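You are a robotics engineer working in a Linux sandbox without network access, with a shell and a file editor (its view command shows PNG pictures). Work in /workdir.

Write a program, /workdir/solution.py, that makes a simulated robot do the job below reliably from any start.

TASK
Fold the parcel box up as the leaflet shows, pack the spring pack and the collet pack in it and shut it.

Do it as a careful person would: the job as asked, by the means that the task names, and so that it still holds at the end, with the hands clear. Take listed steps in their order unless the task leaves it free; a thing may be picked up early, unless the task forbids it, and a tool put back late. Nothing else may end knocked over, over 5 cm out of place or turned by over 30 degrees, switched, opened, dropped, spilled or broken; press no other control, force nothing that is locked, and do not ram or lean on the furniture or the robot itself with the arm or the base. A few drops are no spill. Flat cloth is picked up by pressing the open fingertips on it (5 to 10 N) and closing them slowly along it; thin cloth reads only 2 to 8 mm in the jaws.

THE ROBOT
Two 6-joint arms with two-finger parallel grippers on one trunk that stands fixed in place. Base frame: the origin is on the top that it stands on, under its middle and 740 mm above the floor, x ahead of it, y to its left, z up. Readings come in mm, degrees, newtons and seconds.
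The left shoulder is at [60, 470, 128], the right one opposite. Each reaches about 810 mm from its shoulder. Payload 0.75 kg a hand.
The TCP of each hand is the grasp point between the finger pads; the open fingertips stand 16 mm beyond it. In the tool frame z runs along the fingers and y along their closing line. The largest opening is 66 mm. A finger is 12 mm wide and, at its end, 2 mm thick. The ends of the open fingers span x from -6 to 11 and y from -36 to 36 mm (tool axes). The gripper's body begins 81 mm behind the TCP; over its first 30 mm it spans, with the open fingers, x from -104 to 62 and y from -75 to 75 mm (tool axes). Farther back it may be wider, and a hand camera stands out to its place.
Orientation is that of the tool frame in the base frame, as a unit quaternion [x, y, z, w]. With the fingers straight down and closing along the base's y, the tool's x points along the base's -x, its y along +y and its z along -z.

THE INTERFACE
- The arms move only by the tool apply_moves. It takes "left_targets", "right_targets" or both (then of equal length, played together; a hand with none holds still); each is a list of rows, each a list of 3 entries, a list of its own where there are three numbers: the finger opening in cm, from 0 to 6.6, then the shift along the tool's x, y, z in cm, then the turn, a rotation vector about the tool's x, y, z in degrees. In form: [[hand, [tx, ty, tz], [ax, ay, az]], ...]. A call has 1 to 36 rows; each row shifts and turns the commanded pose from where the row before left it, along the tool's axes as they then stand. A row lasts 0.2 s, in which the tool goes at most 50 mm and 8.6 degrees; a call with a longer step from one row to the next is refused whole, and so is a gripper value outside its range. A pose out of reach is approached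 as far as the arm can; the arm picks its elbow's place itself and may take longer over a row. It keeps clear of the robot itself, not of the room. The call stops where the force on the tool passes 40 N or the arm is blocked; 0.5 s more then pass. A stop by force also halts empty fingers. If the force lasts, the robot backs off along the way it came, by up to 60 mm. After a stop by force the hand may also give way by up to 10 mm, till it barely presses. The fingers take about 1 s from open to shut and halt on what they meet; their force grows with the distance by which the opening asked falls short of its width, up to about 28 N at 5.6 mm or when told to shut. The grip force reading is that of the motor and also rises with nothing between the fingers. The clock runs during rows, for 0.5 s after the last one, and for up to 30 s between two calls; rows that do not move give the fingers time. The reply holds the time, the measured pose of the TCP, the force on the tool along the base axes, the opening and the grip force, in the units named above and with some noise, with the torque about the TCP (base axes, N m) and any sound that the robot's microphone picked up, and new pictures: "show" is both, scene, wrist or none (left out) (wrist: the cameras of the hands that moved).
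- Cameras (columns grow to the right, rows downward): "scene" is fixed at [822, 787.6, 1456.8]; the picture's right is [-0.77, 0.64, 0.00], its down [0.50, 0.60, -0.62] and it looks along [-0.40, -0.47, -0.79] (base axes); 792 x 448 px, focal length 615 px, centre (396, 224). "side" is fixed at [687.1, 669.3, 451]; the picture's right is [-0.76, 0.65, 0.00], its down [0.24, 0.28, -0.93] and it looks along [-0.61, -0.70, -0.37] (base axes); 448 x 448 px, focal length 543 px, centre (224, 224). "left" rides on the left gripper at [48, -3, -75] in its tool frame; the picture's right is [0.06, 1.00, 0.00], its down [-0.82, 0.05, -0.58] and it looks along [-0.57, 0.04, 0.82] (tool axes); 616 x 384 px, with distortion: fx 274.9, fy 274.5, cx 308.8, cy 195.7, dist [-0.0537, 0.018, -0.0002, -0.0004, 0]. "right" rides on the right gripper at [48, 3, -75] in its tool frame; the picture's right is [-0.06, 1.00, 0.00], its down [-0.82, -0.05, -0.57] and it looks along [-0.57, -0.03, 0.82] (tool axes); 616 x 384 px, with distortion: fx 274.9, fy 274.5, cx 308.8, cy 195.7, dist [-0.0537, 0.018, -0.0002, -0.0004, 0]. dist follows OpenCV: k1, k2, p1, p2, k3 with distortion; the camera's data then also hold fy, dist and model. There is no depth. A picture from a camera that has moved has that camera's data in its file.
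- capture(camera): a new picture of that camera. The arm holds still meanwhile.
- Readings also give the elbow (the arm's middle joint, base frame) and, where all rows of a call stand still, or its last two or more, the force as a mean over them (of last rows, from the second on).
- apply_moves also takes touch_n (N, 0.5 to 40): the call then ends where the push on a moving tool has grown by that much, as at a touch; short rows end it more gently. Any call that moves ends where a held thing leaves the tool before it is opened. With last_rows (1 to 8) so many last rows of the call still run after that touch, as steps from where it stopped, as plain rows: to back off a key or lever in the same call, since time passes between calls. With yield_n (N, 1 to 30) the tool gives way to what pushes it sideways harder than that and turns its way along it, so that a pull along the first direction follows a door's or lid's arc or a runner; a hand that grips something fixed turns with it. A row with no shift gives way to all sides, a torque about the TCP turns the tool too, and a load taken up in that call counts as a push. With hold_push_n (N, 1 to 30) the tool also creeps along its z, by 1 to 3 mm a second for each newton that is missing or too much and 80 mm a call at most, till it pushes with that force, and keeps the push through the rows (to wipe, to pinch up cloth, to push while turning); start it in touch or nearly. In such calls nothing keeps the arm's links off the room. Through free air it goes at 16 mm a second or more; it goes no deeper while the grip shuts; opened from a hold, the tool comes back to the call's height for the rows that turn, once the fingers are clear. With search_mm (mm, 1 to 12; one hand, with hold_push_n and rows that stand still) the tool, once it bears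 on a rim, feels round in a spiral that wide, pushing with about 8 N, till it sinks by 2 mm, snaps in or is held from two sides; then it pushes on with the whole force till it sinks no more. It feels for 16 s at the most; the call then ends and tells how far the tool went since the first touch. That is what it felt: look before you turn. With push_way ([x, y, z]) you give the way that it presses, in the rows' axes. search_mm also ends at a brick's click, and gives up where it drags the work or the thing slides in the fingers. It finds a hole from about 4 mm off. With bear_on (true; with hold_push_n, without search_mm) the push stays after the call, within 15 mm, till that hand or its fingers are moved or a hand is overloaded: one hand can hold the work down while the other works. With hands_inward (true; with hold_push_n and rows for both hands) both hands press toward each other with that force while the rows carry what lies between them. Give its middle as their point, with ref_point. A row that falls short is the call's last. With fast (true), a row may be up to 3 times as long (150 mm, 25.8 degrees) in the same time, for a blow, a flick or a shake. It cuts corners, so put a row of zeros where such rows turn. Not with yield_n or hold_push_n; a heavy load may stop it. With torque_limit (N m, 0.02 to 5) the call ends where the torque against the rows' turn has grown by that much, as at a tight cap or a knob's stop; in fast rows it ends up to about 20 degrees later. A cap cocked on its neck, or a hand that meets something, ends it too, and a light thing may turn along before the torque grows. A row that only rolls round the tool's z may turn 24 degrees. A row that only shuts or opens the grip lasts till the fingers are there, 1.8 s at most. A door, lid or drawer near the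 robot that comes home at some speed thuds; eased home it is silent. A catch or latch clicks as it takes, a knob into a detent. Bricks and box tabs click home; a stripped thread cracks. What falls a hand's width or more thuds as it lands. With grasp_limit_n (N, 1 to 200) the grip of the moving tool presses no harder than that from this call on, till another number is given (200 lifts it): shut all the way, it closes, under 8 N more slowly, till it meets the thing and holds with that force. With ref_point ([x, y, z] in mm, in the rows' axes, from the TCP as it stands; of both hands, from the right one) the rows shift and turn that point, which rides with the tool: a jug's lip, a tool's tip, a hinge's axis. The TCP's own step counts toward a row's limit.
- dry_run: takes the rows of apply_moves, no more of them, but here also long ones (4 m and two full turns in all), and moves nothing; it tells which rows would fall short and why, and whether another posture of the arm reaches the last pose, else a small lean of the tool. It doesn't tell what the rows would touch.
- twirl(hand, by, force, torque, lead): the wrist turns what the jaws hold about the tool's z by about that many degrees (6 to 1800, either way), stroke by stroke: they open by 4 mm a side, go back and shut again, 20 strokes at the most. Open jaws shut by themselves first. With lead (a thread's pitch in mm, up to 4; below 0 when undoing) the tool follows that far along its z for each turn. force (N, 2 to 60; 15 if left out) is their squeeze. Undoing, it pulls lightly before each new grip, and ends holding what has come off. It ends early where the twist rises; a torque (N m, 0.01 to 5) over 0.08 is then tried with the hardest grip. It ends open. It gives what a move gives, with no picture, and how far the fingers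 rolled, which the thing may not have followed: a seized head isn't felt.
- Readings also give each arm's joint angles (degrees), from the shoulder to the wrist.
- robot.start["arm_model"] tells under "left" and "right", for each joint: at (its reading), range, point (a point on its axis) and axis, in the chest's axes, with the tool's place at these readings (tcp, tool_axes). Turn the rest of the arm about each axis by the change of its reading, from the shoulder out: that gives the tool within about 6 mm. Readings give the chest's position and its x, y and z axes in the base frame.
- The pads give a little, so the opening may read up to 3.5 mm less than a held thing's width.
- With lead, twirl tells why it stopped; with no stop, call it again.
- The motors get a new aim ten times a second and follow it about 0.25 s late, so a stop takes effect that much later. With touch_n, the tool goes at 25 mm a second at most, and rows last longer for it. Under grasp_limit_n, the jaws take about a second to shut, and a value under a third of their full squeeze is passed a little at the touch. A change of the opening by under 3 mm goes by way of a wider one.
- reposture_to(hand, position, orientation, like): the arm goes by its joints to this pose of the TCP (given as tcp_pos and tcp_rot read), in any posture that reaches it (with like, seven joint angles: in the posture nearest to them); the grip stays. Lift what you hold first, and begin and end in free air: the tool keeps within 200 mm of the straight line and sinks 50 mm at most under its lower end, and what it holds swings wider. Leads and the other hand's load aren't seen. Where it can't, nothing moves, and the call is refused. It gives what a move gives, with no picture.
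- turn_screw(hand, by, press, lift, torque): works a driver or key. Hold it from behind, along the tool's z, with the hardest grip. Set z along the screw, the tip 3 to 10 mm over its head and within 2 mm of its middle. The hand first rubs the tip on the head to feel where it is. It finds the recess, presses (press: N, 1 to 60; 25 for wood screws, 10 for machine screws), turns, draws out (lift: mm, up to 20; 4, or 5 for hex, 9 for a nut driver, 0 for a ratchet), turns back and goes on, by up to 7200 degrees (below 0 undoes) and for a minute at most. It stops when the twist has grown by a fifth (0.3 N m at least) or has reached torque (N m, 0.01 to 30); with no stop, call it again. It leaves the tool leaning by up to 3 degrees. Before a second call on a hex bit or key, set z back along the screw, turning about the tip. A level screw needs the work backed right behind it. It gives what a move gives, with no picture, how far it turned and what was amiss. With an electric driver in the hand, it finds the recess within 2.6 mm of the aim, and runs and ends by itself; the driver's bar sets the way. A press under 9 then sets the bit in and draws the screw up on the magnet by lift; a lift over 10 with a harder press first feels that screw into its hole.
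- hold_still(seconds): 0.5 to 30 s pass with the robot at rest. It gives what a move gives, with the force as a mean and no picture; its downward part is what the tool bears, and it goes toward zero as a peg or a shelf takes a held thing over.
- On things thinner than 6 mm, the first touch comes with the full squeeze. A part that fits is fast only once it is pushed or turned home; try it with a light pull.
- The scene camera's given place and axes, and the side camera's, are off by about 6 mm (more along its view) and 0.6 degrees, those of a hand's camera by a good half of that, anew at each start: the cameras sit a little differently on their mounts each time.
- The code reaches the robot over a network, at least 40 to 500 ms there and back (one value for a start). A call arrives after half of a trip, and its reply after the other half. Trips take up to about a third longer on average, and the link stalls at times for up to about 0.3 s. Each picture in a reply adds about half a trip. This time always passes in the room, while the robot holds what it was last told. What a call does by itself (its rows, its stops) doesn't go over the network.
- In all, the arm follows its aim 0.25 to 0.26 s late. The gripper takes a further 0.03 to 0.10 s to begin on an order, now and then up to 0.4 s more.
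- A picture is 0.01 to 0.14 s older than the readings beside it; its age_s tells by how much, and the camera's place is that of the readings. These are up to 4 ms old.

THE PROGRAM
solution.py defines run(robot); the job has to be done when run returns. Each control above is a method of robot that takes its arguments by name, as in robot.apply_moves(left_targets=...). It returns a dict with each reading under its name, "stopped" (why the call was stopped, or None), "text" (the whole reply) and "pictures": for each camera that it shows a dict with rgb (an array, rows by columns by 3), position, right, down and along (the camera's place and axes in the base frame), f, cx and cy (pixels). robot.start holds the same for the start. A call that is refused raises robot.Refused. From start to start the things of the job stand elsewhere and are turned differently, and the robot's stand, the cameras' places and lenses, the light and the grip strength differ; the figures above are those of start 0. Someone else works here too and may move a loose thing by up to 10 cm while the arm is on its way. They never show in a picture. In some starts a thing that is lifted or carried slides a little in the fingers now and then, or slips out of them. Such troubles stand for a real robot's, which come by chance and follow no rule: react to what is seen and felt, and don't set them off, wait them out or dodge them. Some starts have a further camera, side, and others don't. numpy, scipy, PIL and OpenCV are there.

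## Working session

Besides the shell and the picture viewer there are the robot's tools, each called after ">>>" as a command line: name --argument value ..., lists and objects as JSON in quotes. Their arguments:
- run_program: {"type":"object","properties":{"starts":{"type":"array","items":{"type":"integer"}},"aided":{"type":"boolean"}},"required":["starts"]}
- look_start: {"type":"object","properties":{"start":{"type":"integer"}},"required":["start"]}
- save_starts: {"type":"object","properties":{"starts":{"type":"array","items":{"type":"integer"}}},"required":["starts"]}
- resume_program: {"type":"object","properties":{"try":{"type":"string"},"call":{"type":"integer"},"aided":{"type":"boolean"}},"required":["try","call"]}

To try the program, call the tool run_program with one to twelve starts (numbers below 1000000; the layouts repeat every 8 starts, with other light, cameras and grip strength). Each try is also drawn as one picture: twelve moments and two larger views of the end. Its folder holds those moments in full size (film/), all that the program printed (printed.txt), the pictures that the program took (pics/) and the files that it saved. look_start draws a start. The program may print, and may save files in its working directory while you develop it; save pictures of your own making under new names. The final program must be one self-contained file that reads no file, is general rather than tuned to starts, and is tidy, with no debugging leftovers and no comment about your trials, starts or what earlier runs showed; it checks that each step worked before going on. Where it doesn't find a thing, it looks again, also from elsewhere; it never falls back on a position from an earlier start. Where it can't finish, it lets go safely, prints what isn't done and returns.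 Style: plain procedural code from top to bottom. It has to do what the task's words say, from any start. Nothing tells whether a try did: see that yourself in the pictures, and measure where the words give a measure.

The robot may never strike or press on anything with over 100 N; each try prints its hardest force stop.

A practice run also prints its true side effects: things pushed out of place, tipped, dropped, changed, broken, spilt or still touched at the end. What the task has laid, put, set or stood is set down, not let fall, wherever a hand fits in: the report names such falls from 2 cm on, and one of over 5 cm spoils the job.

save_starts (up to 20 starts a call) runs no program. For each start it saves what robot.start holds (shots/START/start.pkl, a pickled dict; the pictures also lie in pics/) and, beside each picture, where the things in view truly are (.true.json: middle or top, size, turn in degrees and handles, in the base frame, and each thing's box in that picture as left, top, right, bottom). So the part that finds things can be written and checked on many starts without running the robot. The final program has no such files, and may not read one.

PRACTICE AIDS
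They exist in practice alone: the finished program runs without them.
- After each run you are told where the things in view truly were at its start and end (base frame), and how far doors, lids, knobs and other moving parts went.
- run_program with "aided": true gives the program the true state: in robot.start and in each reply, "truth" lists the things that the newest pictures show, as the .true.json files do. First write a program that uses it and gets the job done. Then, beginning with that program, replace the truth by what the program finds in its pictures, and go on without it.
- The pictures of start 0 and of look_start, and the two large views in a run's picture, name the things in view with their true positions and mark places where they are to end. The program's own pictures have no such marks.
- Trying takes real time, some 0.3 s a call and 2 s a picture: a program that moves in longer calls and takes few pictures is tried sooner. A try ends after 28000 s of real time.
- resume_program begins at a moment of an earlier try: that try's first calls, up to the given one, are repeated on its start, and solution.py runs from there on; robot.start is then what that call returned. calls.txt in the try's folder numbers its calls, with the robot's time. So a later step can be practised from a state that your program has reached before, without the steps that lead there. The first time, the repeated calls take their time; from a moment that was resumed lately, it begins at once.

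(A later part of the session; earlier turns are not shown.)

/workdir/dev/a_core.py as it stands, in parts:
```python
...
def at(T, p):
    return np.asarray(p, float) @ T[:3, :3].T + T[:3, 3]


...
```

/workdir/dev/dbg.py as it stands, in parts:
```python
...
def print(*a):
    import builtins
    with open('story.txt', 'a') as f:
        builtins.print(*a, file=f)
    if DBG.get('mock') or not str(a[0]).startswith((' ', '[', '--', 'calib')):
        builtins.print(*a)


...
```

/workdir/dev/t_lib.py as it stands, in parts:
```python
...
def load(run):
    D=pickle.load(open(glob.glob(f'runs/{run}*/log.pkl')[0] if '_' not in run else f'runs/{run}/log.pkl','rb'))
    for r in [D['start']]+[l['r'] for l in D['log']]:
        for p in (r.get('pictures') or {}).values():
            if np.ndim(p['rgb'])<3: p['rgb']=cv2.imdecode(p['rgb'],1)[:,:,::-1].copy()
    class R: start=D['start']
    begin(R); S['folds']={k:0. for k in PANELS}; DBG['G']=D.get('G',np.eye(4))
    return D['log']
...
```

```bash
cd /workdir; cat dev/d_steps.py
```

```text
def toward(h):
    """The way from the box toward this hand's shoulder."""
    return np.array([0, 1.0 if h == S['F'] else -1.0, 0])


def tilted(way, degrees):
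    """The upward direction, tilted toward way."""
    return np.sin(np.radians(degrees)) * np.asarray(way, float) + np.cos(np.radians(degrees)) * UP


def raised(T, height):
    return mat(T[:3, 3] + height * UP, T[:3, :3])


def holding_pose(h, a, b, lean):
    return tool([a, b, 3], -tilted(toward(h), lean), toward(h), (8, 0, 16))


def rest_pose(h):
    return tool(toward(h) * 190 + [20, 0, 170], -tilted(toward(h), 10), toward(h))


def hover(**poses):
    """Go through free air to where a step begins."""
    hands = [S[role] for role in poses]
    move({S[role]: [pose] for role, pose in poses.items()}, joints=True, rest=2)
    for h in hands:
        if gap(true_pose(h), goal(h))[0] > 6:
            print('ASTRAY', h, gap(true_pose(h), goal(h)))  # DEBUG
            doubt(h)
        learn(h)


def hold_down(h, T, force=22):
    move({h: [(raised(T, 12), None)]}, free=[h])
    move({h: [(T, None), (pressed(h, T, -force * UP), None)]}, step=8)


def lift_off(h, T):
    move({h: [(T, None), (raised(T, 90), None)]})


def check_grip(h, least, most):
    if not least <= S['last'][h + '_grip_width'] <= most:
        raise Mishap(f"the {h} hand's grip reads {S['last'][h + '_grip_width']} mm")


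def on_panel(name, folds, along, r, face=0):
    """A point r from a panel's crease, and the panel's outward direction, with the creases at these angles."""
    _, point, out, _ = PANELS[name]
    P, out = panel_pose(name, {**S['folds'], **folds}), np.array([*out, 0.0])
    return at(P, np.array([*point, 1.5 + 1.5 * face]) + along * np.abs(out[[1, 0, 2]]) + r * out), P[:3, :3] @ out


def flap_grasp(name, folds, along, x, r=22, slant=0):
    p, way = on_panel(name, folds, along, r)
    return tool(p, -way - slant * np.array(x), x, (3, 0, 16))


def edge_finger(h, name, along, x, angle, r, lean, gap=66, force=0):
    """The pose and opening that put the outer fingertip under a flap, r from its crease, bearing on it with this force."""
    out = np.array([*PANELS[name][2], 0.0])
    tip = 3, np.sign(np.cross(-UP, x) @ out) * gap / 2, 16
    T = tool(on_panel(name, {name: angle}, along, r, -1)[0], -tilted(out, lean), x, tip)
    return pressed(h, T, force * tilted(-out, angle), tip), gap


def bend_over(h, name, along, x, r, start, most):
    """Pinch a flap that stands between the fingers and bend it far over, so that it stays up."""
    move({h: [(flap_grasp(name, {name: start}, along, x, r), grip) for grip in (14, 0)]}, step=6, rest=3)
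    check_grip(h, 0.8, 12)
    other = HANDS[h == HANDS[0]]
    move({other: [(true_pose(other), 0), (true_pose(other) @ mat([0, 0, -90]), 0), (rest_pose(other), 66)]})
    move({h: [(flap_grasp(name, {name: t}, along, x, r), 0) for t in [*range(start, most, 10), *range(most, 79, -10)]]}, step=6)
    move({h: [(None, 40)]}, rest=3)
    move({h: [(raised(goal(h), 80), None)]})


def seat_in_slit(s):
    """Take a back ear by its two edges: one fingertip against its outer edge, the other in the slit beside it."""
    h = S['K']
    for gap in (46.4, 45.6, 47.2, 44.8):
        tip = 3, np.sign(np.cross(-UP, toward(h))[0]) * s * gap / 2, 16

        def finger(lean, out=0, z=0, down=0, push=0):
            T = tool([s * (142.4 + out), -103, z], -tilted([s, 0, 0], lean), toward(h), tip)
            return pressed(h, T, [-s * push, 0, -down]), gap

        def height():
            return at(true_pose(h), np.multiply(tip, [1, np.linalg.det(S['box'][:3, :3]), 1]))[2]

        move({h: [finger(5, 5, 30), finger(5, 5, 10)]}, free=[h], rest=2)
        move({h: [finger(5, 5, 0, 5), finger(5, 5, 0, 5), finger(5, 0, 0, 5, 13)]}, step=5)
        bench = height()
        print('   set', gap, round(bench, 1), S['last'][h + '_grip_width'])  # DEBUG
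        move({h: [finger(2, 0, 0, 6, 8), finger(-0.5, 0, 0, 14, 4)]}, step=5, rest=2)
        print('   seat', round(height(), 1), S['last'][h + '_grip_width'])  # DEBUG
        if height() < 2.5 + 0.4 * bench:
            move({h: [(finger(0, 0, 0, 7)[0], 0)]}, rest=3)
            if 42 < S['last'][h + '_grip_width'] < 50:
                return
        move({h: [finger(0, 0, 0), finger(0, 1, 12)]}, step=5)
    raise Mishap('the finger does not find the slit beside the ear')


def fold_side(s):
    """Prise a side wall off the bench by its back ear, sweep it up and bend it over."""
    h, other, name = S['K'], S['F'], ('side', s)

    def pinch(angle, out=0, z=0):
        P = panel_pose(name, {name: angle})
        return tool(at(P, [s * (118.5 + out), -103, z]), -P[:3, 2], toward(h), (3, 0, 16))

    def finger(*place):
        return edge_finger(h, name, -72, toward(h), *place)

    hold = holding_pose(other, max(0, 155 - S['box'][0, 3]), 3, 50)
    hover(K=(pinch(0, 0, 90), 60), F=(hold @ mat([0, 0, -90]), 0))
    hold_down(other, hold, 20)
    if S['folds'][name] < 14:
        seat_in_slit(s)
        move({h: [(pinch(t), 0) for t in range(0, 41, 4)]}, step=3)
        edge('prised', h, name, -103, 53.1, 0)  # DEBUG
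        check_grip(h, 42, 50)
        move({h: [(pinch(18), 0), (pinch(18, 2, 1), 52), (pinch(18, 3, 22), 52)]}, step=3)
    else:
        move({h: [finger(50, 90, 0)]})
    move({h: [finger(35, 66, 0), finger(14, 62, 8)]}, step=8, free=[h])
    move({h: [finger(3, 59, 14), finger(3, 59, 14), finger(4, 43, 14)]}, step=5)
    edge('under', h, name, -72, 53.1, np.sign(np.cross(-UP, toward(h))[0]) * s)  # DEBUG
    move({h: [finger(t, 43 - t / 10, 14 - t / 20, 66 - t / 2, min(7, t / 3)) for t in range(10, 81, 10)]}, step=6)
    edge('swept', h, name, -72, 53.1, 0)  # DEBUG
    bend_over(h, name, -72, toward(h), 22, 80, 140)


def side_grasp(s, angle, height=0):
    return raised(flap_grasp(('side', s), {('side', s): angle}, -42, toward(S['K']), 24, 0.62), height)


def take_side(s):
    h = S['K']
    hover(K=(side_grasp(s, 86, 80), 48))
    move({h: [(side_grasp(s, 86, 38), 48)]}, free=[h])
    move({h: [(side_grasp(s, 86), 48), (side_grasp(s, 86), 0)]}, step=12, rest=4)
    check_grip(h, 0.8, 6)


def release_side(s):
    move({S['K']: [(side_grasp(s, 86), 0), (side_grasp(s, 86), 40)]}, step=10, rest=3)
    move({S['K']: [(side_grasp(s, 86, 80), 40)]})


def crease_top():
    """Tip the blank to get a finger under the inner wall, and fold that over while the front wall is held down."""
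    h, other, x = S['F'], S['K'], np.array([-1.0, 0, 0])

    def finger(*place):
        return edge_finger(h, 'top', -10, x, *place)

    hold = holding_pose(other, -10, 117, 50)
    hover(F=(raised(finger(2, 70, 45)[0], 90), 66))
    move({h: [finger(3, 70, 45)]}, free=[h])
    take_side(-1)
    move({other: [(side_grasp(-1, 86, 40), 0)]}, step=10, rest=2)
    snap('tipped')
    move({h: [finger(3, 47, 45)]}, step=6)
    release_side(-1)
    edge('propped', h, 'top', -10, 58.4, 1)  # DEBUG
    hover(K=(hold @ mat([0, 0, -90]), 0))
    hold_down(other, hold)
    edge('held', h, 'top', -10, 58.4, 1)  # DEBUG
    move({h: [finger(t, min(47, 58 - t * 0.3), 45 - t * 0.32, 66 - t * 0.6, t / 11) for t in np.linspace(8, 66, 8)]}, step=5)
    edge('swept', h, 'top', -10, 58.4, 1)  # DEBUG
    bend_over(h, 'top', -10, x, 27, 66, 140)


def slide_blank(to):
    """Slide the blank along the bench with both hands pressed on it."""
    def holds():
        return {S['F']: holding_pose(S['F'], 0, 20, 12), S['K']: holding_pose(S['K'], 0, -225, 12)}

    hover(**{role: (raised(holds()[S[role]], 90), 40) for role in 'FK'})
    move({h: [(raised(T, 12), 40)] for h, T in holds().items()}, free=HANDS)
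    move({h: [(T, 40), (pressed(h, T, -12 * UP), 40)] for h, T in holds().items()}, step=8)
    S['box'], drag = blend(S['box'], to, 1.12), {h: np.zeros(3) for h in HANDS}
    for _ in range(3):
        move({h: [(mat(drag[h]) @ pressed(h, T, -12 * UP), 40)] for h, T in holds().items()}, step=10, turn=2, rest=2)
        drag = {h: drag[h] + (T - true_pose(h))[:3, 3] * [1, 1, 0] for h, T in holds().items()}
    snap('slid')
    move({h: [(raised(T, 5), 40)] for h, T in holds().items()}, step=4)
    move({h: [(raised(T, 90), 40)] for h, T in holds().items()})
    S['box'] = to


def fold_ear(s, e):
    name, (role, helper) = ('ear', s, e), 'FK'[::e]
    h, other = S[role], S[helper]

    def grasp(angle, lift=0, out=0):
        P = panel_pose(name, {('side', s): 85, name: angle})
        return tool(at(P, [s * (121 + lift), e * 127, 1.5 - out]), P[:3, :3] @ [-s, 0, 0], P[:3, :3] @ [0, e, 0], (3, 0, 16))

    hold, start = holding_pose(other, 0, -175 * e, 10), S['folds'][name]
    hover(**{role: (grasp(start, 80, 5), 48), helper: (raised(hold, 90), 50)})
    hold_down(other, hold, 15)
    move({h: [(grasp(start, 0, 5), 48), (grasp(start), 0)]}, step=12, rest=5)
    check_grip(h, 0.8, 6)
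    move({h: [(grasp(t), 0) for t in [*np.linspace(start, 144, 19), *range(134, 69, -8)]]}, turn=8)
    move({h: [(grasp(70), 24), (grasp(70), 24), (grasp(70, 80), 24)]})
    lift_off(other, hold)


def raise_front():
    h, other, out = S['F'], S['K'], np.array([0, 1.0, 0])

    def finger(p, lean):
        return tool(p, -tilted(out, lean), [-1, 0, 0], (3, 33, 16)), 66

    def push(angle):
        return finger(on_panel('front', dict(front=angle), 0, 44, -1)[0], 42 + angle / 8)

    hold = holding_pose(other, 0, -45, 30)
    hover(F=finger([0, 215, 90], 42), K=(raised(hold, 90), 0))
    hold_down(other, hold)
    move({h: [finger([0, 210, 45], 42), finger([0, 175, 9], 42), finger([0, 163, 4], 42)]}, step=12, free=[h])
    move({h: [push(t) for t in range(5, 101, 5)]}, step=6)
    snap('pushed')
    move({h: [push(t) for t in range(90, 39, -10)] + [finger([0, 160, 40], 45), finger([0, 170, 110], 40)]}, step=10)
    lift_off(other, hold)


def two_tips(outer, inner, a=0, x=-1):
    """The pose and opening that put the fingertips at these places (b, z), across the front wall."""
    d = np.subtract(outer, inner)
    return tool([a, *np.add(outer, inner) / 2], [0, d[1], -d[0]], [x, 0, 0], (3, 0, 16)), np.linalg.norm(d) - 2


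def front_pinch(lean=0):
    return tool([0, 93, 14], -tilted([0, 1, 0], lean), [-1, 0, 0], (3, 0, 16))


def stand_side(s):
    """Turn a side wall upright, so that its ear springs in under the front wall's top."""
    take_side(s)
    move({S['K']: [(side_grasp(s, t), 0) for t in (90, 100)]}, turn=3, rest=4)
    snap('side'); where(S['K'])
    release_side(s)


def roll_front():
    """Stand the front wall up, roll the inner wall over the ears and rock it till its tabs click into their slots."""
    h, other = S['F'], S['K']
    front, top = S['folds']['front'], S['folds']['top'] + S['folds']['inner']

    def roof(front, top, above=0, force=0):
        inner, slope = at(panel_pose('top', dict(front=front, top=top)), [0, 197.6, 0])[1:], np.radians(max(135, front + top))
        T, gap = two_tips(inner - 44 * np.array([np.cos(slope), np.sin(slope)]), inner)
        return pressed(h, T @ mat([0, 0, -above]), -force * tilted([0, 1, 0], 90 - front), (3, 22, 16)), gap

    def straddle(outer, angle):
        T, gap = two_tips(outer, on_panel('inner', dict(front=90, top=90, inner=angle), 0, 42, -1)[0][1:])
        return pressed(h, T, -6 * tilted([0, 1, 0], angle)), gap

    hold, S['clicks'] = holding_pose(other, 0, -70, 34), 0
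    hover(F=roof(front, top, 50), K=(raised(hold, 90), 0))
    hold_down(other, hold)
    move({h: [roof(front, top, 10)]}, free=[h])
    move({h: [roof(front + t * (84 - front), top + t * (91 - top), 0, 4 + 16 * t * t) for t in np.linspace(0, 1, 9)]}, step=5, turn=3)
    snap('roof')
    mock_folds(front=90, top=85)  # DEBUG
    move({other: [(hold, 0), (raised(hold, 110), 0)]})
    for s in (-1, 1):
        stand_side(s)
    hover(K=(raised(hold, 90), 0))
    hold_down(other, hold)
    snap('held')
    move({h: [straddle((98, 60), 4), straddle((109, 58), 6), straddle((108, 36), 6), straddle((101, 16), 8)]}, step=5, turn=4)
    snap('astride')
    move({h: [straddle((99, 15), angle) for angle in (20, 35, 50, 65)]}, step=4, turn=3, rest=2)
    snap('rolled')
    move({h: [(front_pinch(), None)]}, step=2, turn=3, rest=2)
    move({h: [(None, 0)]}, rest=6)
    snap('pinched'); where(h)
    rock_home()
    lift_off(other, hold)


def rock_home():
    """Rock the pinched front wall till its tabs have clicked into their slots, and let it go."""
    h = S['F']
    for lean in (10, 12, 14):
        if S['clicks'] < 2:
            move({h: [(front_pinch(t), 0) for t in (lean, lean, lean, 1 - lean)]}, turn=2, rest=3)
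            snap(f'rock{lean}'); where(h)
    move({h: [(front_pinch(), 0)]}, turn=2)
    release_front()


def lock_tabs():
    """If the tabs have not been heard to click, pinch the front wall anew and rock it again."""
    if S['clicks'] < 2:
        hold = holding_pose(S['K'], 0, -70, 34)
        hover(K=(raised(hold, 90), 0))
        hold_down(S['K'], hold)
        pinch_front()
        rock_home()
        lift_off(S['K'], hold)
    if S['clicks'] < 2:
        raise Mishap('they have not clicked')
```

```bash
cd /workdir; cat dev/h_head.py dev/f_main.py dev/g_run.py dev/final.sh dev/build.sh dev/exp10.py dev/resume.sh; cat dev/dbg.py
```

```text
"""Fold a parcel box from its flat blank, pack the spring pack and the collet pack in it, and shut it.

Lengths are in mm. Steps are planned in the box's own frame (see plan_frame). The hand on the side of the
front wall is called F, the hand on the side of the lid K. S holds what is known of the arms and the box.
"""


def glance(hands):
    """Fresh views from these hands' cameras."""
    play({h: [] for h in hands}, show='wrist')
    return [make_view(S['last']['pictures'][h], camera_pose(h, S[h]['q']), *S[h]['traits']) for h in hands]


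def scene_view():
    r = S['robot'].capture(camera='scene')
    record(r)  # DEBUG
    picture = r['pictures']['scene']
    return make_view(picture, given_pose(picture), *camera_traits([picture]))


def go_to_rest(height=0):
    hover(**{role: (raised(rest_pose(S[role]), height), 66) for role in 'FK'})


def let_go():
    """Take the load off the hands, open them and draw them clear."""
    def ease(h):
        return true_pose(h), S[h]['grip']

    def release(h):
        width = S['last'][h + '_grip_width']
        return None, min(66, width + 14) if S[h]['grip'] < width - 0.8 else S[h]['grip']

    def back_off(h):
        return goal(h) @ mat([0, 0, -35]), None

    def rise(h):
        return raised(goal(h), np.clip(160 - at(goal(h), HULL)[:, 2].min(), 0, 150)), None

    for aim in (ease, release, back_off, rise):
        for h in HANDS:
            try:
                move({h: [aim(h)]}, step=10, rest=3)
            except Mishap as mishap:
                print(f'While letting go: {mishap}.')


def survey():
    """Find the blank, and learn from views of it where each hand truly is."""
    view = scene_view()
    _, box = max((search_box([view], plan_frame(210, 0, yaw), S['folds'], 150, range(-30, 31, 3), 10) for yaw in (0, np.pi)), key=lambda find: find[0])
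    shots = []
    for q in np.radians(SURVEY):
        n = 1 + int(max(np.degrees(np.abs(q - S[h]['goal']).max()) for h in HANDS) / 7)
        play({h: [(p, 66) for p in np.linspace(S[h]['goal'], q, n + 1)[1:]] for h in HANDS}, rest=2, free=HANDS, show='wrist')
        shots += [(h, S[h]['q'], S['last']['pictures'][h]) for h in HANDS]
    for h in HANDS:
        S[h]['traits'] = camera_traits([picture for hand, _, picture in shots if hand == h])
    arms, box, agreeing = calibrate(shots, box)
    if agreeing < 5:
        raise Mishap('the views of the flat blank do not agree')
    for h in HANDS:
        correct_arm(h, *arms[h])
    S['box'], (S['F'], S['K']) = box, HANDS if box[1, 1] > 0 else HANDS[::-1]
    calibrated(agreeing)  # DEBUG


def look(guesses, creases=()):
    """Find the box and measure these creases; if it is not where it was, seek it in the scene picture and look from higher up."""
    expected = guesses[0], S['box']  # DEBUG
    for height in (0, 60, 110):
        attempt('drawing the hands back', go_to_rest, height)
        fit, box, folds = locate(glance(HANDS), S['box'], guesses, creases)
        looked(creases, fit, box, folds, expected)  # DEBUG
        if fit > SURE - 0.12:
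            S['box'], S['folds'] = box, folds
            return
        S['box'], creases = search_box([scene_view()], S['box'], folds, 150, range(-30, 31, 3), 8)[1], PANELS
    raise Stuck('the box cannot be made out')


def attempt(what, step, *args):
    try:
        step(*args)
        return True
    except Mishap as mishap:
        print(f'Trouble with {what}: {mishap}.')
        trace()  # DEBUG
        let_go()
        return False


def bring_to(nearest, farthest, b):
    """Have the box square to the robot, so far ahead of the mast and b toward the front hand, where both hands have room."""
    side, margin = np.sign(S['box'][1, 1]), min(14, (farthest - nearest) / 2)
    for _ in range(4):
        x = S['box'][0, 3]
        place = plan_frame(np.clip(x, nearest + margin, farthest - margin), b * side, np.pi * (side > 0))
        if nearest <= x <= farthest and abs(S['box'][1, 3] - b * side) < 9 and gap(place, S['box'])[1] < 3:
            return
        attempt('sliding the box', slide_box if S['folds']['front'] > 75 else slide_blank, place)
        look([S['folds']])


def secure(what, place, outcome, step, *args):
    """Repeat a step till it has worked. The outcome gives the usual and the least angle of each crease that it bends."""
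    for _ in range(5):
        if place:
            bring_to(*place)
        guesses = [{**S['folds'], **{name: usual for name, (usual, _) in outcome.items()}}, S['folds']]
        smooth = attempt(what, step, *args)
        look(guesses[::1 if smooth else -1] if outcome else guesses[:1], outcome)
        if (smooth or outcome) and all(S['folds'][name] >= least for name, (_, least) in outcome.items()):
            return
    raise Stuck(f'{what} keeps going wrong')


SURVEY = [[-21, -24, 144, 57, 90, 50], [23, 3, 115, 33, 87, -85], [46, 16, 81, 15, 86, -128],
          [108, 1, 124, -50, 75, -54], [114, -7, 128, -53, 71, 24], [63, -8, 118, 30, 55, 72], [55, -11, 111, 6, 72, -36]]


def stages():
    """The job's steps: what each does, where the box has to be for it, its outcome, and its function."""
    middle, forward, ways = (206, 218, -20), (220, 232, 66), (1, -1)
    open_lid = {'back': (25, 12), 'lid': (0, -9)}
    latched = {'front': (90, 80), 'top': (84, 0), 'inner': (95, 0), **{name: (89, 0) for s in ways for name in (('side', s), ('ear', s, 1))}}
    return [('the far side wall', (160, 197, -25), {('side', 1): (66, 55)}, fold_side, 1),
            ('the near side wall', (219, 231, -32), {('side', -1): (66, 55)}, fold_side, -1),
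            *[('an ear', middle, {('ear', s, e): (71, 55)}, fold_ear, s, e) for e in ways for s in (-1, 1)],
            ('the crease of the inner wall', middle, {'front': (1, -9), 'top': (61, 45)}, crease_top),
            ('the front wall', middle, {'front': (48, 38), 'top': (50, 35)}, raise_front),
            ('the inner wall', middle, latched, roll_front),
            ('the tabs', None, {}, lock_tabs),
            ('the back wall', forward, {**open_lid, 'flap': (0, -9), **{('ear', s, -1): (82, 0) for s in ways}}, raise_back),
            *[('a wing', forward, {**open_lid, ('wing', s): (56, 40)}, crease_wing, s) for s in ways],
            ('the flap', forward, {**open_lid, 'flap': (60, 40)}, crease_flap),
            ('packing', None, {}, fill_box),
            ('tucking the wings in', forward, {'back': (90, 75), 'lid': (59, 40), **{('wing', s): (87, 0) for s in ways}}, tuck_wings),
            ('shutting the lid', None, {'lid': (91, 84), 'flap': (89, 75)}, tuck_flap)]


def run(robot):
    begin(robot)
    steps = stages()
    try:
        if not any(attempt('the survey', survey) for _ in range(3)):
            raise Stuck('the flat blank cannot be made out')
        look([S['folds']])
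        while steps:
            secure(*steps[0])
            steps.pop(0)
        print('The box is folded, packed and shut.')
    except (Stuck, Mishap) as trouble:
        let_go()
        print(f'Giving up, as {trouble}. Not done: ' + ', '.join(dict.fromkeys(step[0] for step in steps)) + '.')
#!/bin/bash
# Build the final solution.py, without the debugging lines.
cd /workdir; cat dev/{h_head,a_core,b_card,c_see,d_steps,e_lid,f_main,g_run}.py | grep -vE '# DEBUG$|^\s*(snap|where)\(' > solution.py; python3 -m py_compile solution.py && (python3 -m pyflakes solution.py 2>/dev/null; wc -l solution.py)
#!/bin/bash
cd /workdir; cat dev/a_core.py dev/b_card.py dev/c_see.py dev/d_steps.py dev/e_lid.py dev/f_main.py dev/dbg.py dev/$1.py > solution.py


def run(robot):
    try:
        if 'BLOB' in globals() and robot.start['t'] > 1:
            first = restore(robot, BLOB)
        else:
            first = 0
            begin(Counted(robot))
            if not any(attempt('the survey', survey) for _ in range(3)):
                raise Stuck('the flat blank cannot be made out')
            look([S['folds']])
        for i, (what, *step) in list(enumerate(stages()))[first:globals().get('LAST', 99)]:
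            if i in globals().get('ONLY', range(99)):
                checkpoint(i)
                print('--', i, what, S['robot'].n)
                secure(what, *step)
        print('DONE')
    except (Stuck, Mishap) as e:
        print('STUCK', e)
    finally:
        dump()
#!/bin/bash
# resume.sh RUN_startS stage [last] [exp]: build solution.py that goes on from that stage's checkpoint; prints the call number
cd /workdir; dev/build.sh ${4:-exp10}
python3 - "$@" <<'P'
import sys,base64,pickle
b=open(f'runs/{sys.argv[1]}/ck{sys.argv[2]}.pkl','rb').read()
open('solution.py','a').write(f"\nBLOB = {base64.b64encode(b)!r}\nLAST = {sys.argv[3] if len(sys.argv)>3 else 99}\n")
print('try',sys.argv[1],'call',pickle.loads(b)['n'])
P


import pickle, sys
np.set_printoptions(suppress=True, linewidth=200, precision=1)
SHOWN, LOG, DBG = {}, [], dict(G=np.eye(4), truth=False, snaps=True)


def print(*a):
    import builtins
    with open('story.txt', 'a') as f:
        builtins.print(*a, file=f)
    if DBG.get('mock') or not str(a[0]).startswith((' ', '[', '--', 'calib')):
        builtins.print(*a)


def slim(r):
    pics = {c: {**p, 'rgb': cv2.imencode('.jpg', np.asarray(p['rgb'])[:, :, ::-1], [cv2.IMWRITE_JPEG_QUALITY, 97 if c != 'scene' else 85, cv2.IMWRITE_JPEG_SAMPLING_FACTOR, 0x111111])[1]} for c, p in (r.get('pictures') or {}).items()}
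    return {**r, 'pictures': pics}


def record(r, tag=''):
    if not DBG.get('mock'):
        LOG.append(dict(r=slim(r), tag=tag, box=S.get('box', np.eye(4)), folds=dict(S['folds']), **{h: dict(q=S[h]['q'], goal=S[h]['goal'], cam=camera_pose(h, S[h]['q']) if 'mount' in S[h] else None, gain=S[h].get('traits', [None])[0], true=true_pose(h), aim=goal(h)) for h in HANDS}))


def dump():
    pickle.dump(dict(log=LOG, start=slim(S['robot'].start), G=DBG['G']), open('log.pkl', 'wb'))


def key_of(n, mirror):
    w = n.replace('parcel box ', '').split()
    s = (1 if w[0] == 'left' else -1) * mirror
    if w[0] in ('left', 'right'):
        return ('side', s) if w[1] == 'side' else ('wing', s) if w[-1] == 'wing' else ('ear', s, 1 if w[1] == 'front' else -1)
    return {'front wall': 'front', 'wall top': 'top', 'inner wall': 'inner', 'back wall': 'back', 'lid': 'lid', 'lid flap': 'flap'}.get(' '.join(w))


def short(k):
    return k if isinstance(k, str) else k[0][0] + ''.join('+' if x > 0 else '-' for x in k[1:])


def true_state(r):
    things = {t['name']: t for t in r.get('truth') or []}
    P, Q = [], []
    for n, p in (('', (0, 0)), (' left side', (-91.2, 0)), (' right side', (91.2, 0)), (' front wall', (0, -96.6)), (' back wall', (0, 96.6))):
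        t = things.get('parcel box' + n)
        if t:
            P.append(p); Q.append(t['pivot' if n else 'centre'][:2])
    B = None
    if len(P) > 1:
        P, Q = np.array(P) @ [1, 1j], np.array(Q) @ [1, 1j]
        yaw = np.angle(((Q - Q.mean()) * np.conj(P - P.mean())).sum())
        c = Q.mean() - P.mean() * np.exp(1j * yaw)
        B = DBG['G'] @ plan_frame(c.real, c.imag, yaw)
    mirror = round(np.linalg.det((S['box'] if B is None else B)[:3, :3]))
    return B, {key_of(n, mirror): t['now'] for n, t in things.items() if 'now' in t and n.startswith('parcel box ')}, things


def box_err(B, T):
    D = inv(T) @ B
    return np.r_[D[:2, 3], np.degrees(np.arctan2(D[1, 0], D[0, 0]))]


def changes(folds):
    new = {k: v for k, v in folds.items() if abs(v - SHOWN.get(k, 0)) > 2.5}
    SHOWN.update(new)
    return sorted(f'{short(k)}={v:.0f}' for k, v in new.items())


def snap(tag='', cam='scene'):
    if DBG.get('mock') or not DBG['snaps']:
        return
    r = S['robot'].capture(camera=cam)
    record(r, tag)
    B, folds, things = true_state(r)
    tilt = things.get('parcel box', {}).get('tilt')
    print(f"  [{len(LOG)}] {tag}", '' if B is None else box_err(B, S['box']), f'tilt{tilt}' if tilt else '', *changes(folds), *[l for l in S['last']['text'].split('\n') if 'heard' in l.lower()])


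def calibrated(n):
    B = true_state(S['last'])[0]
    if B is not None:
        DBG['G'] = S['box'] @ inv(B)
    print('calibrated', n, S['box'][:2, 3], *[np.degrees(S[h]['off']) for h in HANDS])


def mock_folds(**k):
    if DBG.get('mock'):
        S['folds'].update(k)


def looked(creases, q, box, fit, expected):
    B, folds, things = true_state(S['last'])
    LOG[-1].update(tag='look', creases=list(creases), expected=expected)
    print(f"[{len(LOG)}] t={S['last']['t']:.0f} look q{q:.2f}", box[:2, 3], f'moved{box_err(box, expected[1])}' if B is None else f"err{box_err(box, B)} moved{box_err(B, expected[1])}", *[f"{short(k)}:{fit[k]:.0f}" + (f"/{folds[k]:.0f}" if k in folds else '') for k in creases], '|', *changes(folds))
    if DBG['truth'] and B is not None:
        box[:] = B
        fit.update(folds)


def where(h, tip=(0, 0, 16)):
    if DBG.get('mock'):
        return
    B = S['box']
    tip = np.array(tip, float) * [1, np.linalg.det(B[:3, :3]), 1]
    g = at(inv(B), at(fk(S[h], S[h]['goal'])[0], tip))
    p = at(inv(B), at(true_pose(h), tip))
    print(f"      {h[0]} at{p} off{p - g} F{np.array(S['last'][h + '_wrist_force']) @ B[:3, :3]} g{S['last'][h + '_grip_width']}")


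def packed(name, clear, P):
    t = true_state(S['last'])[2].get(name + ' pack') if not DBG.get('mock') else None
    LOG[-1].update(tag='pack ' + name)
    print(f'  [{len(LOG)}] {name} clear {clear:.2f}', P if P is None else P[:3, 3], P if P is None else round(np.degrees(np.arctan2(P[1, 0], P[0, 0]))), t and (at(DBG['G'], t['centre']), t.get('turn', t.get('yaw')), t.get('tilt')))


def trace():
    import traceback
    print('    in', *[f'{f.name}:{f.lineno}' for f in traceback.extract_tb(sys.exc_info()[2])[1:]])


def edge(tag, h, name, along, width, sign):
    if DBG.get('mock'):
        return
    B, f, things = true_state(S['last'])
    if name not in f:
        return
    out = np.array([*PANELS[name][2], 0.0])
    e, way = on_panel(name, f, along, width, -1)
    n = np.cross(np.cross(out, UP), way)
    p = at(inv(S['box'] if B is None else B) @ true_pose(h), np.array([3, sign * S[h]['grip'] / 2 * np.linalg.det(S['box'][:3, :3]), 16]))
    F = lambda h: (np.array(S["last"][h + "_wrist_force"]) @ S["box"][:3, :3]).round()
    print(f'  {short(name)} {tag} r{(p - e) @ way:5.1f} n{(p - e) @ n:4.1f} F{F(h)} H{F([k for k in HANDS if k != h][0])}', *[f'{short(k)}={v:.0f}' for k, v in f.items() if abs(v) > 0.6 and (k == name or isinstance(k, str))], '' if B is None else box_err(B, S['box']))


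class Counted:
    def __init__(self, robot, n=0):
        self.robot, self.n, self.start, self.Refused = robot, n, robot.start, robot.Refused

    def __getattr__(self, name):
        def call(**k):
            self.n += 1
            return getattr(self.robot, name)(**k)
        return call


def checkpoint(i):
    if not DBG.get('mock'):
        pickle.dump(dict(S={k: v for k, v in S.items() if k not in ('robot', 'last', 'dbg')}, G=DBG['G'], n=S['robot'].n, i=i), open(f'ck{i}.pkl', 'wb'))


def restore(robot, blob):
    import base64
    ck = pickle.loads(base64.b64decode(blob))
    S.update(ck['S'], robot=Counted(robot, ck['n']), last=robot.start)
    DBG['G'] = ck['G']
    S.setdefault('packed', {})
    return ck['i'] + globals().get('SKIP', 0)


def fault(h, grasp, gate, put):
    """Drop the pack on purpose at the next listed b."""
    if globals().get('DROPS'):
        t = DROPS.pop(0)
        if t is not None:
            move({h: [(raised(T, 75), 0) for T in (grasp, gate, tool([0, t, 6], -UP, [-1, 0, 0], (3, 0, 16)))]})
            move({h: [(None, 52)]}, rest=2)
            move({h: [(None, 0)]}, rest=2)
            check_grip(h, 40, 48)
```

```bash
cd /workdir; for s in 48 51 49 53; do echo "=== $s"; sed -n '/-- 14/,/-- 15/p' runs/059_start$s/story.txt | cut -c1-200 | head -45; done
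```

```text
=== 48
-- 14 packing 269
  [274] spring clear 0.95 [ 80.8 304.9   0. ] 25 (array([ 81. , 305.4,   9. ]), -155.0, 0)
  [274] collet clear 0.00 None None (array([217.4, 243.1,   9. ]), 160.0, 0)
[281] t=797 look q0.54 [231.9  63.3] err[ 0.2 -0.  -0. ] moved[-0.2  0.1  0. ] |
  [286] spring clear 0.98 [102.9 257.4   0. ] 25 (array([103.5, 257.2,   9. ]), -156.0, 0)
  [286] collet clear 0.41 [216.  242.9   0. ] 160 (array([217.4, 243.1,   9. ]), 160.0, 0)
  [288] spring clear 0.95 [101.8 257.    0. ] 23 (array([103.5, 257.2,   9. ]), -156.0, 0)
      l at[-133.6  190.7    3. ] off[-0.4 -0.1 -0. ] F[-0.1 -0.   4.9] g43.9
  [298] spring clear 0.85 [229.7  30.3   3. ] 0 (array([230.4,  29. ,  12. ]), -180.0, 0)
  [303] collet clear 0.65 [217.1 243.5   0. ] 160 (array([217.4, 243.1,   9. ]), 160.0, 0)
  [303] spring clear 0.04 [162.6 382.5   0. ] 72 (array([230.4,  29. ,  12. ]), -180.0, 0)
  [305] collet clear 0.86 [215.9 243.9   0. ] 160 (array([217.4, 243.1,   9. ]), 160.0, 0)
      l at[-19.4 178.3   3. ] off[-0.7 -0.9  0. ] F[ 0.2 -3.1 14.1] g44.1
  [315] spring clear 0.00 None None (array([230.4,  29. ,  12. ]), -180.0, 0)
  [315] collet clear 0.95 [232.9  95.    3. ] 178 (array([233.,  95.,  12.]), 179.0, 0)
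Trouble with packing: a pack does not lie in its place.
    in fill_box:1175
[325] t=900 look q0.54 [231.7  63.3] err[-0. -0. -0.] moved[-0.2  0.   0. ] |
  [330] spring clear 0.97 [230.4  29.8   3. ] 0 (array([230.4,  29. ,  12. ]), -180.0, 0)
  [330] collet clear 0.10 [189.6  94.    3. ] 5 (array([233.,  95.,  12.]), 179.0, 0)
  [332] spring clear 1.03 [230.4  29.8   3. ] 0 (array([230.4,  29. ,  12. ]), -180.0, 0)
      l at[  2.3 -33.1   4.3] off[-0.4  0.3 -1.7] F[0.2 1.4 7. ] g44.2
  [342] collet clear 0.10 [196.6  92.7   3. ] 7 (array([233.,  95.,  12.]), 179.0, 0)
  [342] spring clear 0.90 [229.4  30.3   3. ] 178 (array([231.4,  30. ,  12. ]), 179.0, 0)
Trouble with packing: a pack does not lie in its place.
    in fill_box:1175
[352] t=958 look q0.55 [231.6  63.3] err[-0.1  0.  -0. ] moved[0. 0. 0.] |
  [357] collet clear 0.98 [232.9  95.    3. ] 178 (array([233.,  95.,  12.]), 179.0, 0)
  [357] spring clear 0.02 [132.9 206.3   3. ] 90 (array([231.4,  30. ,  12. ]), 179.0, 0)
  [359] collet clear 0.97 [232.9  95.    3. ] 178 (array([233.,  95.,  12.]), 179.0, 0)
      l at[ 3.2 31.3  5. ] off[-0.1 -0.3 -1. ] F[-2.5  2.5  4. ] g44.4
  [369] spring clear 0.00 None None (array([231.4,  30. ,  12. ]), 179.0, 0)
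  [369] collet clear 0.99 [232.6  96.3   3. ] 0 (array([233.1,  96. ,  12. ]), 180.0, 0)
Trouble with packing: a pack does not lie in its place.
    in fill_box:1175
[379] t=1015 look q0.54 [232.   63.2] err[ 0.3 -0.1 -0.1] moved[ 0.1 -0.   0. ] |
  [384] spring clear 0.86 [231.8  30.8   3. ] 178 (array([231.4,  30. ,  12. ]), 179.0, 0)
  [384] collet clear 0.11 [233.7  86.6   3. ] 162 (array([233.1,  96. ,  12. ]), 180.0, 0)
  [386] spring clear 0.82 [229.3  29.7   3. ] 178 (array([231.4,  30. ,  12. ]), 179.0, 0)
      l at[ -0.2 -32.9   3.4] off[-1.5  0.7 -2.6] F[-2.9  5.2  3.9] g44.0
  [396] collet clear 0.10 [197.7  92.7   3. ] 10 (array([233.1,  96. ,  12. ]), 180.0, 0)
  [396] spring clear 0.82 [233.5  30.2   3. ] 0 (array([233.4,  29. ,  12. ]), 180.0, 0)
Trouble with packing: a pack does not lie in its place.
    in fill_box:1175
[406] t=1073 look q0.54 [231.8  63.2] err[ 0.1 -0.1 -0. ] moved[-0.3  0.1  0.1] |
=== 51
-- 14 packing 269
  [274] spring clear 0.23 [ 58.7 311.8   0. ] 25 (array([ 58.6, 312.7,   9. ]), -155.0, 0)
  [279] spring clear 1.01 [ 58.3 311.8   0. ] 25 (array([ 58.6, 312.7,   9. ]), -155.0, 0)
  [279] collet clear 0.49 [190.6 322.    0. ] 38 (array([191.6, 321.5,   9. ]), -144.0, 0)
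[286] t=799 look q0.49 [229.2  66.9] err[ 0.5 -0.2  0.1] moved[-0.9  0.3  0. ] |
  [291] spring clear 1.04 [ 56.1 251.8   0. ] 25 (array([ 56.6, 251.7,   9. ]), -155.0, 0)
  [291] collet clear 0.37 [188.7 321.7   0. ] 35 (array([191.6, 321.5,   9. ]), -144.0, 0)
  [293] spring clear 1.05 [ 55.5 250.1   0. ] 25 (array([ 56.6, 251.7,   9. ]), -155.0, 0)
      l at[-173.7  179.6    3.9] off[ 1.9 -0.4  0.9] F[ 0.7 -0.3  6.5] g44.2
  [303] spring clear 0.98 [227.1  34.    3. ] 178 (array([227.3,  33.5,  12. ]), 178.0, 0)
  [308] collet clear 1.36 [190.6 322.    0. ] 35 (array([191.6, 321.5,   9. ]), -144.0, 0)
  [308] spring clear 0.04 [ 65.  311.4   0. ] 135 (array([227.3,  33.5,  12. ]), 178.0, 0)
[315] t=874 look q0.47 [229.2  67. ] err[ 0.5 -0.2  0. ] moved[-0.5  0.2 -0.1] |
  [320] collet clear 1.36 [208.6 310.4   0. ] 38 (array([208.6, 309.5,   9. ]), -144.0, 0)
  [320] spring clear 0.04 [143.6 340.7   0. ] 88 (array([227.3,  33.5,  12. ]), 178.0, 0)
  [322] collet clear 1.58 [207.6 309.6   0. ] 35 (array([208.6, 309.5,   9. ]), -144.0, 0)
      l at[-25.4 243.7   3.9] off[ 0.2 -0.1  0.9] F[-0.4  0.8 11. ] g44.4
  [332] spring clear 0.00 None None (array([227.3,  33.5,  12. ]), 178.0, 0)
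  [332] collet clear 1.27 [231.3 100.    3. ] 0 (array([230.4,  99.5,  12. ]), 180.0, 0)
Trouble with packing: a pack does not lie in its place.
    in fill_box:1175
[342] t=933 look q0.51 [229.6  66.9] err[ 0.9 -0.3  0.1] moved[-0.5  0.2 -0. ] |
  [347] spring clear 0.98 [226.8  33.7   3. ] 178 (array([227.3,  33.5,  12. ]), 178.0, 0)
  [347] collet clear 0.45 [229.3  98.7   3. ] 0 (array([230.4,  99.5,  12. ]), 180.0, 0)
  [349] spring clear 1.01 [226.8  33.7   3. ] 178 (array([227.3,  33.5,  12. ]), 178.0, 0)
      l at[  1.4 -32.8   5.3] off[ 0.4  0.5 -0.7] F[-2.3  3.1  3.2] g44.1
  [359] collet clear 0.20 [228.9  98.6   3. ] 2 (array([230.4,  99.5,  12. ]), 180.0, 0)
  [359] spring clear 0.88 [228.8  35.1   3. ] 0 (array([228.4,  34.5,  12. ]), 179.0, 0)
Trouble with packing: a pack does not lie in its place.
    in fill_box:1175
[369] t=989 look q0.51 [229.2  66.9] err[ 0.1 -0.3  0.1] moved[-0.6  0.3 -0.1] |
  [374] collet clear 1.23 [230.8  99.4   3. ] 0 (array([230.4,  99.5,  12. ]), 180.0, 0)
  [374] spring clear 0.02 [130.8 210.7   3. ] 90 (array([228.4,  34.5,  12. ]), 179.0, 0)
  [376] collet clear 1.46 [230.8  99.4   3. ] 0 (array([230.4,  99.5,  12. ]), 180.0, 0)
      l at[ 3.7 32.3  4.6] off[-0.1 -0.4 -1.4] F[ 0.3 -1.8  6.3] g44.0
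  [386] spring clear 0.00 None None (array([228.4,  34.5,  12. ]), 179.0, 0)
  [386] collet clear 1.16 [231.3  99.8   3. ] 178 (array([229.4,  99.5,  12. ]), 178.0, 0)
Trouble with packing: a pack does not lie in its place.
    in fill_box:1175
[396] t=1046 look q0.51 [229.5  66.8] err[ 0.8 -0.3  0. ] moved[-0.5  0.2 -0.1] |
  [401] spring clear 0.96 [227.3  35.5   3. ] 0 (array([228.4,  34.5,  12. ]), 179.0, 0)
  [401] collet clear 0.07 [131.3 142.7   3. ] 92 (array([229.4,  99.5,  12. ]), 178.0, 0)
  [403] spring clear 1.07 [227.3  35.5   3. ] 0 (array([228.4,  34.5,  12. ]), 179.0, 0)
      l at[  1.8 -31.3   5.8] off[ 0.1 -0.  -0.2] F[ 0.7 -1.3  7. ] g44.1
  [413] collet clear 0.16 [227.5  98.6   3. ] 0 (array([229.4,  99.5,  12. ]), 178.0, 0)
=== 49
-- 14 packing 288
  [293] spring clear 0.97 [  7.2 286.2   0. ] 165 (array([  7.3, 286.3,   9. ]), 165.0, 0)
  [293] collet clear 0.00 [-56.1 405.8   0. ] 72 (array([225.2, 303.2,   9. ]), -177.0, 0)
[300] t=799 look q0.47 [226.1  66.6] err[-0.1  0.   0.1] moved[ 0.4  0.  -0. ] |
  [305] spring clear 1.04 [ 17.5 256.5   0. ] 165 (array([ 18.4, 256.4,   9. ]), 165.0, 0)
  [305] collet clear 0.00 [-42.2 393.5   0. ] 68 (array([225.2, 303.2,   9. ]), -177.0, 0)
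  [307] spring clear 0.97 [ 17.5 256.5   0. ] 165 (array([ 18.4, 256.4,   9. ]), 165.0, 0)
      l at[-205.4  185.3    3.4] off[ 1.2 -2.8  0.4] F[ 1.7 -0.3 11.8] g44.0
  [317] spring clear 1.04 [223.4  32.3   3. ] 0 (array([223.4,  31.2,  12. ]), 179.0, 0)
  [322] collet clear 1.01 [224.5 304.4   0. ] 2 (array([225.2, 303.2,   9. ]), -177.0, 0)
  [322] spring clear 0.04 [133.9 360.6   0. ] 98 (array([223.4,  31.2,  12. ]), 179.0, 0)
  [324] collet clear 1.08 [223.3 304.4   0. ] 2 (array([225.2, 303.2,   9. ]), -177.0, 0)
      l at[  0.4 237.4   3.6] off[ 1.3 -0.5  0.6] F[0.2 1.5 9.2] g44.4
  [334] spring clear 0.00 None None (array([224.4,  31.2,  12. ]), 179.0, 0)
  [334] collet clear 1.34 [227.5  97.1   3. ] 0 (array([227.1,  97.2,  12. ]), -180.0, 0)
Trouble with packing: a pack does not lie in its place.
    in fill_box:1175
[344] t=894 look q0.52 [226.   66.5] err[-0.2  0.3  0.1] moved[ 0.2 -0.3 -0.1] |
  [349] spring clear 0.99 [223.3  32.1   3. ] 0 (array([224.4,  31.2,  12. ]), 179.0, 0)
  [349] collet clear 0.11 [187.2  93.    3. ] 10 (array([227.1,  97.2,  12. ]), -180.0, 0)
  [351] spring clear 1.05 [223.3  32.1   3. ] 0 (array([224.4,  31.2,  12. ]), 179.0, 0)
      l at[  1.9 -34.2   3.8] off[ 1.5  0.2 -2.2] F[ 1.9 -3.5  9.6] g43.9
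  [361] collet clear 0.54 [226.3  95.7   3. ] 5 (array([227.1,  97.2,  12. ]), -180.0, 0)
  [361] spring clear 1.06 [225.8  33.5   3. ] 0 (array([226.3,  33.2,  12. ]), 179.0, 0)
[363] t=935 look q0.52 [226.   66.4] err[-0.2  0.1  0.1] moved[ 0.2 -0.3 -0.1] |
-- 15 tucking the wings in 363
=== 53
-- 14 packing 298
  [303] spring clear 0.83 [ -1.5 328.4   0. ] 150 (array([ -1.5, 328.2,   9. ]), 149.0, 0)
  [303] collet clear 0.00 [-26.1 470.9   0. ] 65 (array([183.5, 342.4,   9. ]), -164.0, 0)
[310] t=813 look q0.55 [225.9  64. ] err[-0.1  0.2 -0.1] moved[ 0.2 -0.1  0.1] |
Trouble with packing: the spring pack is not to be seen.
    in fill_box:1169 put_pack:1154 find_pack:1083
[329] t=855 look q0.56 [226.   63.7] err[-0.1 -0.1 -0.1] moved[ 0.1 -0.2  0.1] |
 STOP None ["left hand out of reach, approached as far as the arm can: row 7 (row 7: the arm would meet the robot's body; short by 6.0 mm and 1.0 degrees)"]
Trouble with packing: a pose was out of reach.
    in fill_box:1169 put_pack:1154 find_pack:1078 hover:661 move:275 play:234
[346] t=892 look q0.55 [225.7  64. ] err[-0.4  0.2 -0.1] moved[0.1 0.1 0.1] |
Trouble with packing: the spring pack is not to be seen.
    in fill_box:1169 put_pack:1154 find_pack:1083
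[365] t=934 look q0.56 [226.   63.9] err[-0.1  0.1 -0.1] moved[ 0.4 -0.2  0.1] |
Trouble with packing: the spring pack is not to be seen.
    in fill_box:1169 put_pack:1154 find_pack:1083
[384] t=975 look q0.55 [226.1  63.9] err[ 0.   0.1 -0.1] moved[ 0.1 -0.1  0.1] |
Trouble with packing: the spring pack is not to be seen.
    in fill_box:1169 put_pack:1154 find_pack:1083
[403] t=1018 look q0.55 [225.9  63.9] err[-0.2  0.1 -0.2] moved[-0.  -0.1  0.1] |
STUCK packing keeps going wrong
```

```bash
cd /workdir; cat dev/t_pack.py dev/t_moves.py dev/t_lib.py; ls runs/059_start53 runs/059_start53/film; python3 dev/t_moves.py 59
```

```text
"""t_pack.py run [first last]: search both packs in each logged view, with the errors."""
import sys; sys.path.insert(0,'dev')
from t_lib import *
run=sys.argv[1]; L=load(run); a,b=(int(x) for x in sys.argv[2:4])
tr={h:(L[-1][h]['gain'],np.ones((384,616),bool)) for h in HANDS}
for i,l in list(enumerate(L))[a:b]:
    for c,p in l['r']['pictures'].items():
        v=make_view(p,given_pose(p),*camera_traits([p])) if c=='scene' else make_view(p,l[c]['cam'],*tr[c])
        th={t['name'][:-5]:t for t in l['r']['truth'] if t['name'].endswith('pack')}; out=[]
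        for n in PACKS:
            t=time.time()
            close=l['tag'].startswith('pack') and c!='scene' and n in th
            tp=at(DBG['G'],th[n]['centre']) if n in th else np.zeros(3)
            sc,P=search_pack(v,n,*((tp+[5,5,0],60,1.25,tp[2]-9) if close else (l['box'][:3,3]*[.8,3,0],420,2.5,0)))
            out.append(f"{n[0]} {sc:.2f} {None if P is None else (P[:2,3]-tp[:2]).round() if np.linalg.norm(P[:2,3]-tp[:2])<40 else 'far'} {time.time()-t:.1f}s")
        print(i,c,l['tag'],*out)
"""List jumps of the packs in the logs."""
import pickle,glob,numpy as np,sys
for f in sorted(glob.glob('runs/*/log.pkl')):
    n=f.split('/')[1]
    if int(n[:3])<int(sys.argv[1]): continue
    try: D=pickle.load(open(f,'rb'))
    except Exception as e: continue
    last={}; out=[]
    for i,r in enumerate([D['start']]+[l['r'] for l in D['log']]):
        for t in r.get('truth') or []:
            if t['name'].endswith('pack'):
                c=np.array(t['centre'])
                if t['name'] in last and np.linalg.norm(c-last[t['name']][0])>8 and abs(c[2]-9)<1: out.append(f"{t['name'][:3]} {last[t['name']][0][:2].round()}->{c[:2].round()} t{last[t['name']][1]:.0f}-{r.get('t',-1):.0f}")
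                last[t['name']]=c,r.get('t',-1)
    if out: print(n,*out,sep=' | ')
import sys,pickle,importlib.util,numpy as np,time,cv2,glob
sys.path.insert(0,'dev')
from util import LAY
sp=importlib.util.spec_from_file_location('sol','solution.py'); M=importlib.util.module_from_spec(sp); sp.loader.exec_module(M)
globals().update({k:getattr(M,k) for k in dir(M) if not k.startswith('__')})
def err(B,T):
    D=inv(T)@B; return np.r_[D[:2,3],np.degrees(np.arctan2(D[1,0],D[0,0]))].round(2)
def load(run):
    D=pickle.load(open(glob.glob(f'runs/{run}*/log.pkl')[0] if '_' not in run else f'runs/{run}/log.pkl','rb'))
    for r in [D['start']]+[l['r'] for l in D['log']]:
        for p in (r.get('pictures') or {}).values():
            if np.ndim(p['rgb'])<3: p['rgb']=cv2.imdecode(p['rgb'],1)[:,:,::-1].copy()
    class R: start=D['start']
    begin(R); S['folds']={k:0. for k in PANELS}; DBG['G']=D.get('G',np.eye(4))
    return D['log']
def overlay(v,T,box,folds,sc=1,flip=True):
    im=cv2.resize(np.uint8(np.clip(v['rgb'][:,:,::-1],0,255)),None,fx=sc,fy=sc,interpolation=cv2.INTER_CUBIC if sc>=1 else cv2.INTER_AREA)
    panel,local,uv,n,clear=outline(v,T,all_panels(box,folds))
    f,real=find_edges(v,uv,n,2.5) if len(uv) else ([],[])
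    for u,r,d,k in zip(uv,real,f,n):
        cv2.circle(im,tuple(np.int32(((u+.5)*sc-.5)*16)),14,(0,int(255*r),int(255*(1-r))),-1,cv2.LINE_AA,4)
    return im[::-1,::-1].copy() if flip else im
def cached(run):
    D=pickle.load(open(f'cache/{run}.pkl','rb'))
    shots=D['shots'] if D['shots']['left'] else pickle.load(open('cache/049_start31.pkl','rb'))['shots']
    tr={h:camera_traits([p for q,p in shots[h]]) for h in HANDS}
    for l in D['looks']: l['views']=[make_view(l['pics'][h],l['cams'][h],*tr[h]) for h in HANDS]
    return D['looks']
def sheet(ims,cols,name='m.png'):
    h=max(i.shape[0] for i in ims); w=max(i.shape[1] for i in ims)
    ims=[cv2.copyMakeBorder(i,0,h-i.shape[0],0,w-i.shape[1],0) for i in ims]
    while len(ims)%cols: ims.append(ims[0]*0)
    cv2.imwrite(name,np.vstack([np.hstack(ims[i:i+cols]) for i in range(0,len(ims),cols)]))
runs/059_start53:
calls.txt
ck0.pkl
ck1.pkl
ck10.pkl
ck11.pkl
ck12.pkl
ck13.pkl
ck14.pkl
ck2.pkl
ck3.pkl
ck4.pkl
ck5.pkl
ck6.pkl
ck7.pkl
ck8.pkl
ck9.pkl
film
film.png
log.pkl
pics
printed.txt
solution.py
story.txt

runs/059_start53/film:
00_0s.png
01_70s.png
02_128s.png
03_243s.png
04_456s.png
05_522s.png
06_621s.png
07_732s.png
08_857s.png
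09_945s.png
10_977s.png
11_1019s.png
059_start48 | spr [ 79. 306.]->[102. 258.] t789-791
059_start49 | spr [ 13. 286.]->[ 23. 257.] t791-793
059_start51 | spr [ 67. 313.]->[ 65. 252.] t790-793 | col [200. 322.]->[217. 310.] t866-868
059_start52 | spr [ 49. 296.]->[ 51. 258.] t931-933
059_start53 | spr [  4. 331.]->[ 47. 393.] t801-803 | spr [ 47. 393.]->[ 52. 400.] t803-804
059_start55 | col [  34. -340.]->[  35. -257.] t794-797
```

```bash
cd /workdir; python3 - <<'P'
import sys; sys.path.insert(0,'dev')
from t_lib import *
L=load('059_start53')
for i in range(300,312):
    l=L[i]; r=l['r']
    sp=[t for t in r.get('truth') or [] if t['name']=='spring pack']
    print(i+1, r['t'], l['tag'], 'tip',at(l['left']['true'],[0,0,16]).round(), 'F',r.get('left_wrist_force'), 'g',r.get('left_grip_width'), sp and (sp[0]['centre'], sp[0].get('turn')), r['stopped'])
P
grep -n "" runs/059_start53/calls.txt | sed -n 303,311p | cut -c1-200
```

```text
301 786.2  tip [247. 255. 168.] F [3.3, -3.2, -0.4] g 65.9 ([4.0, 331.0, 9.0], None) None
302 794.6  tip [ -5. 352. 116.] F [-1.6, -6.1, 1.1] g 65.9 ([4.0, 331.0, 9.0], None) None
303 795.5 pack collet tip [ -4. 353. 116.] F [-1.8, -6.1, 0.6] g 65.9 ([4.0, 331.0, 9.0], None) None
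304 800.9  tip [ -2. 331. 114.] F [-0.1, 5.5, -2.6] g 30.0 ([4.0, 331.0, 9.0], None) None
305 802.6  tip [ -1. 329.  32.] F [-0.9, -0.6, 3.5] g 30.0 ([47.0, 393.0, 9.0], None) None
306 804.1  tip [ -1. 329.  18.] F [0.1, -1.0, 4.0] g 30.0 ([52.0, 400.0, 9.0], None) None
307 807.0  tip [ 18. 249.  16.] F [0.0, 6.9, 0.2] g 30.0 ([52.0, 400.0, 9.0], None) None
308 808.9  tip [ 17. 251. 108.] F [-0.3, -1.1, -3.8] g 30.0 ([52.0, 400.0, 9.0], None) None
309 812.0  tip [248. 254. 171.] F [1.0, -0.8, -3.9] g 66.0 ([52.0, 400.0, 9.0], None) None
310 812.9 look tip [249. 254. 171.] F [1.0, -1.4, -3.1] g 66.0 ([52.0, 400.0, 9.0], None) None
311 814.6  tip [249. 253. 172.] F [1.8, -2.0, -1.3] g 66.0 ([52.0, 400.0, 9.0], None) None
303:303 795.5 s apply_moves
304:304 800.9 s apply_moves
305:305 802.6 s apply_moves
306:306 804.1 s apply_moves
307:307 807.0 s apply_moves
308:308 808.9 s apply_moves
309:309 812.0 s apply_moves
310:310 812.9 s apply_moves
311:311 814.6 s apply_movesTraceback (most recent call last):
  File "<stdin>", line 7, in <module>
KeyError: 't'
```

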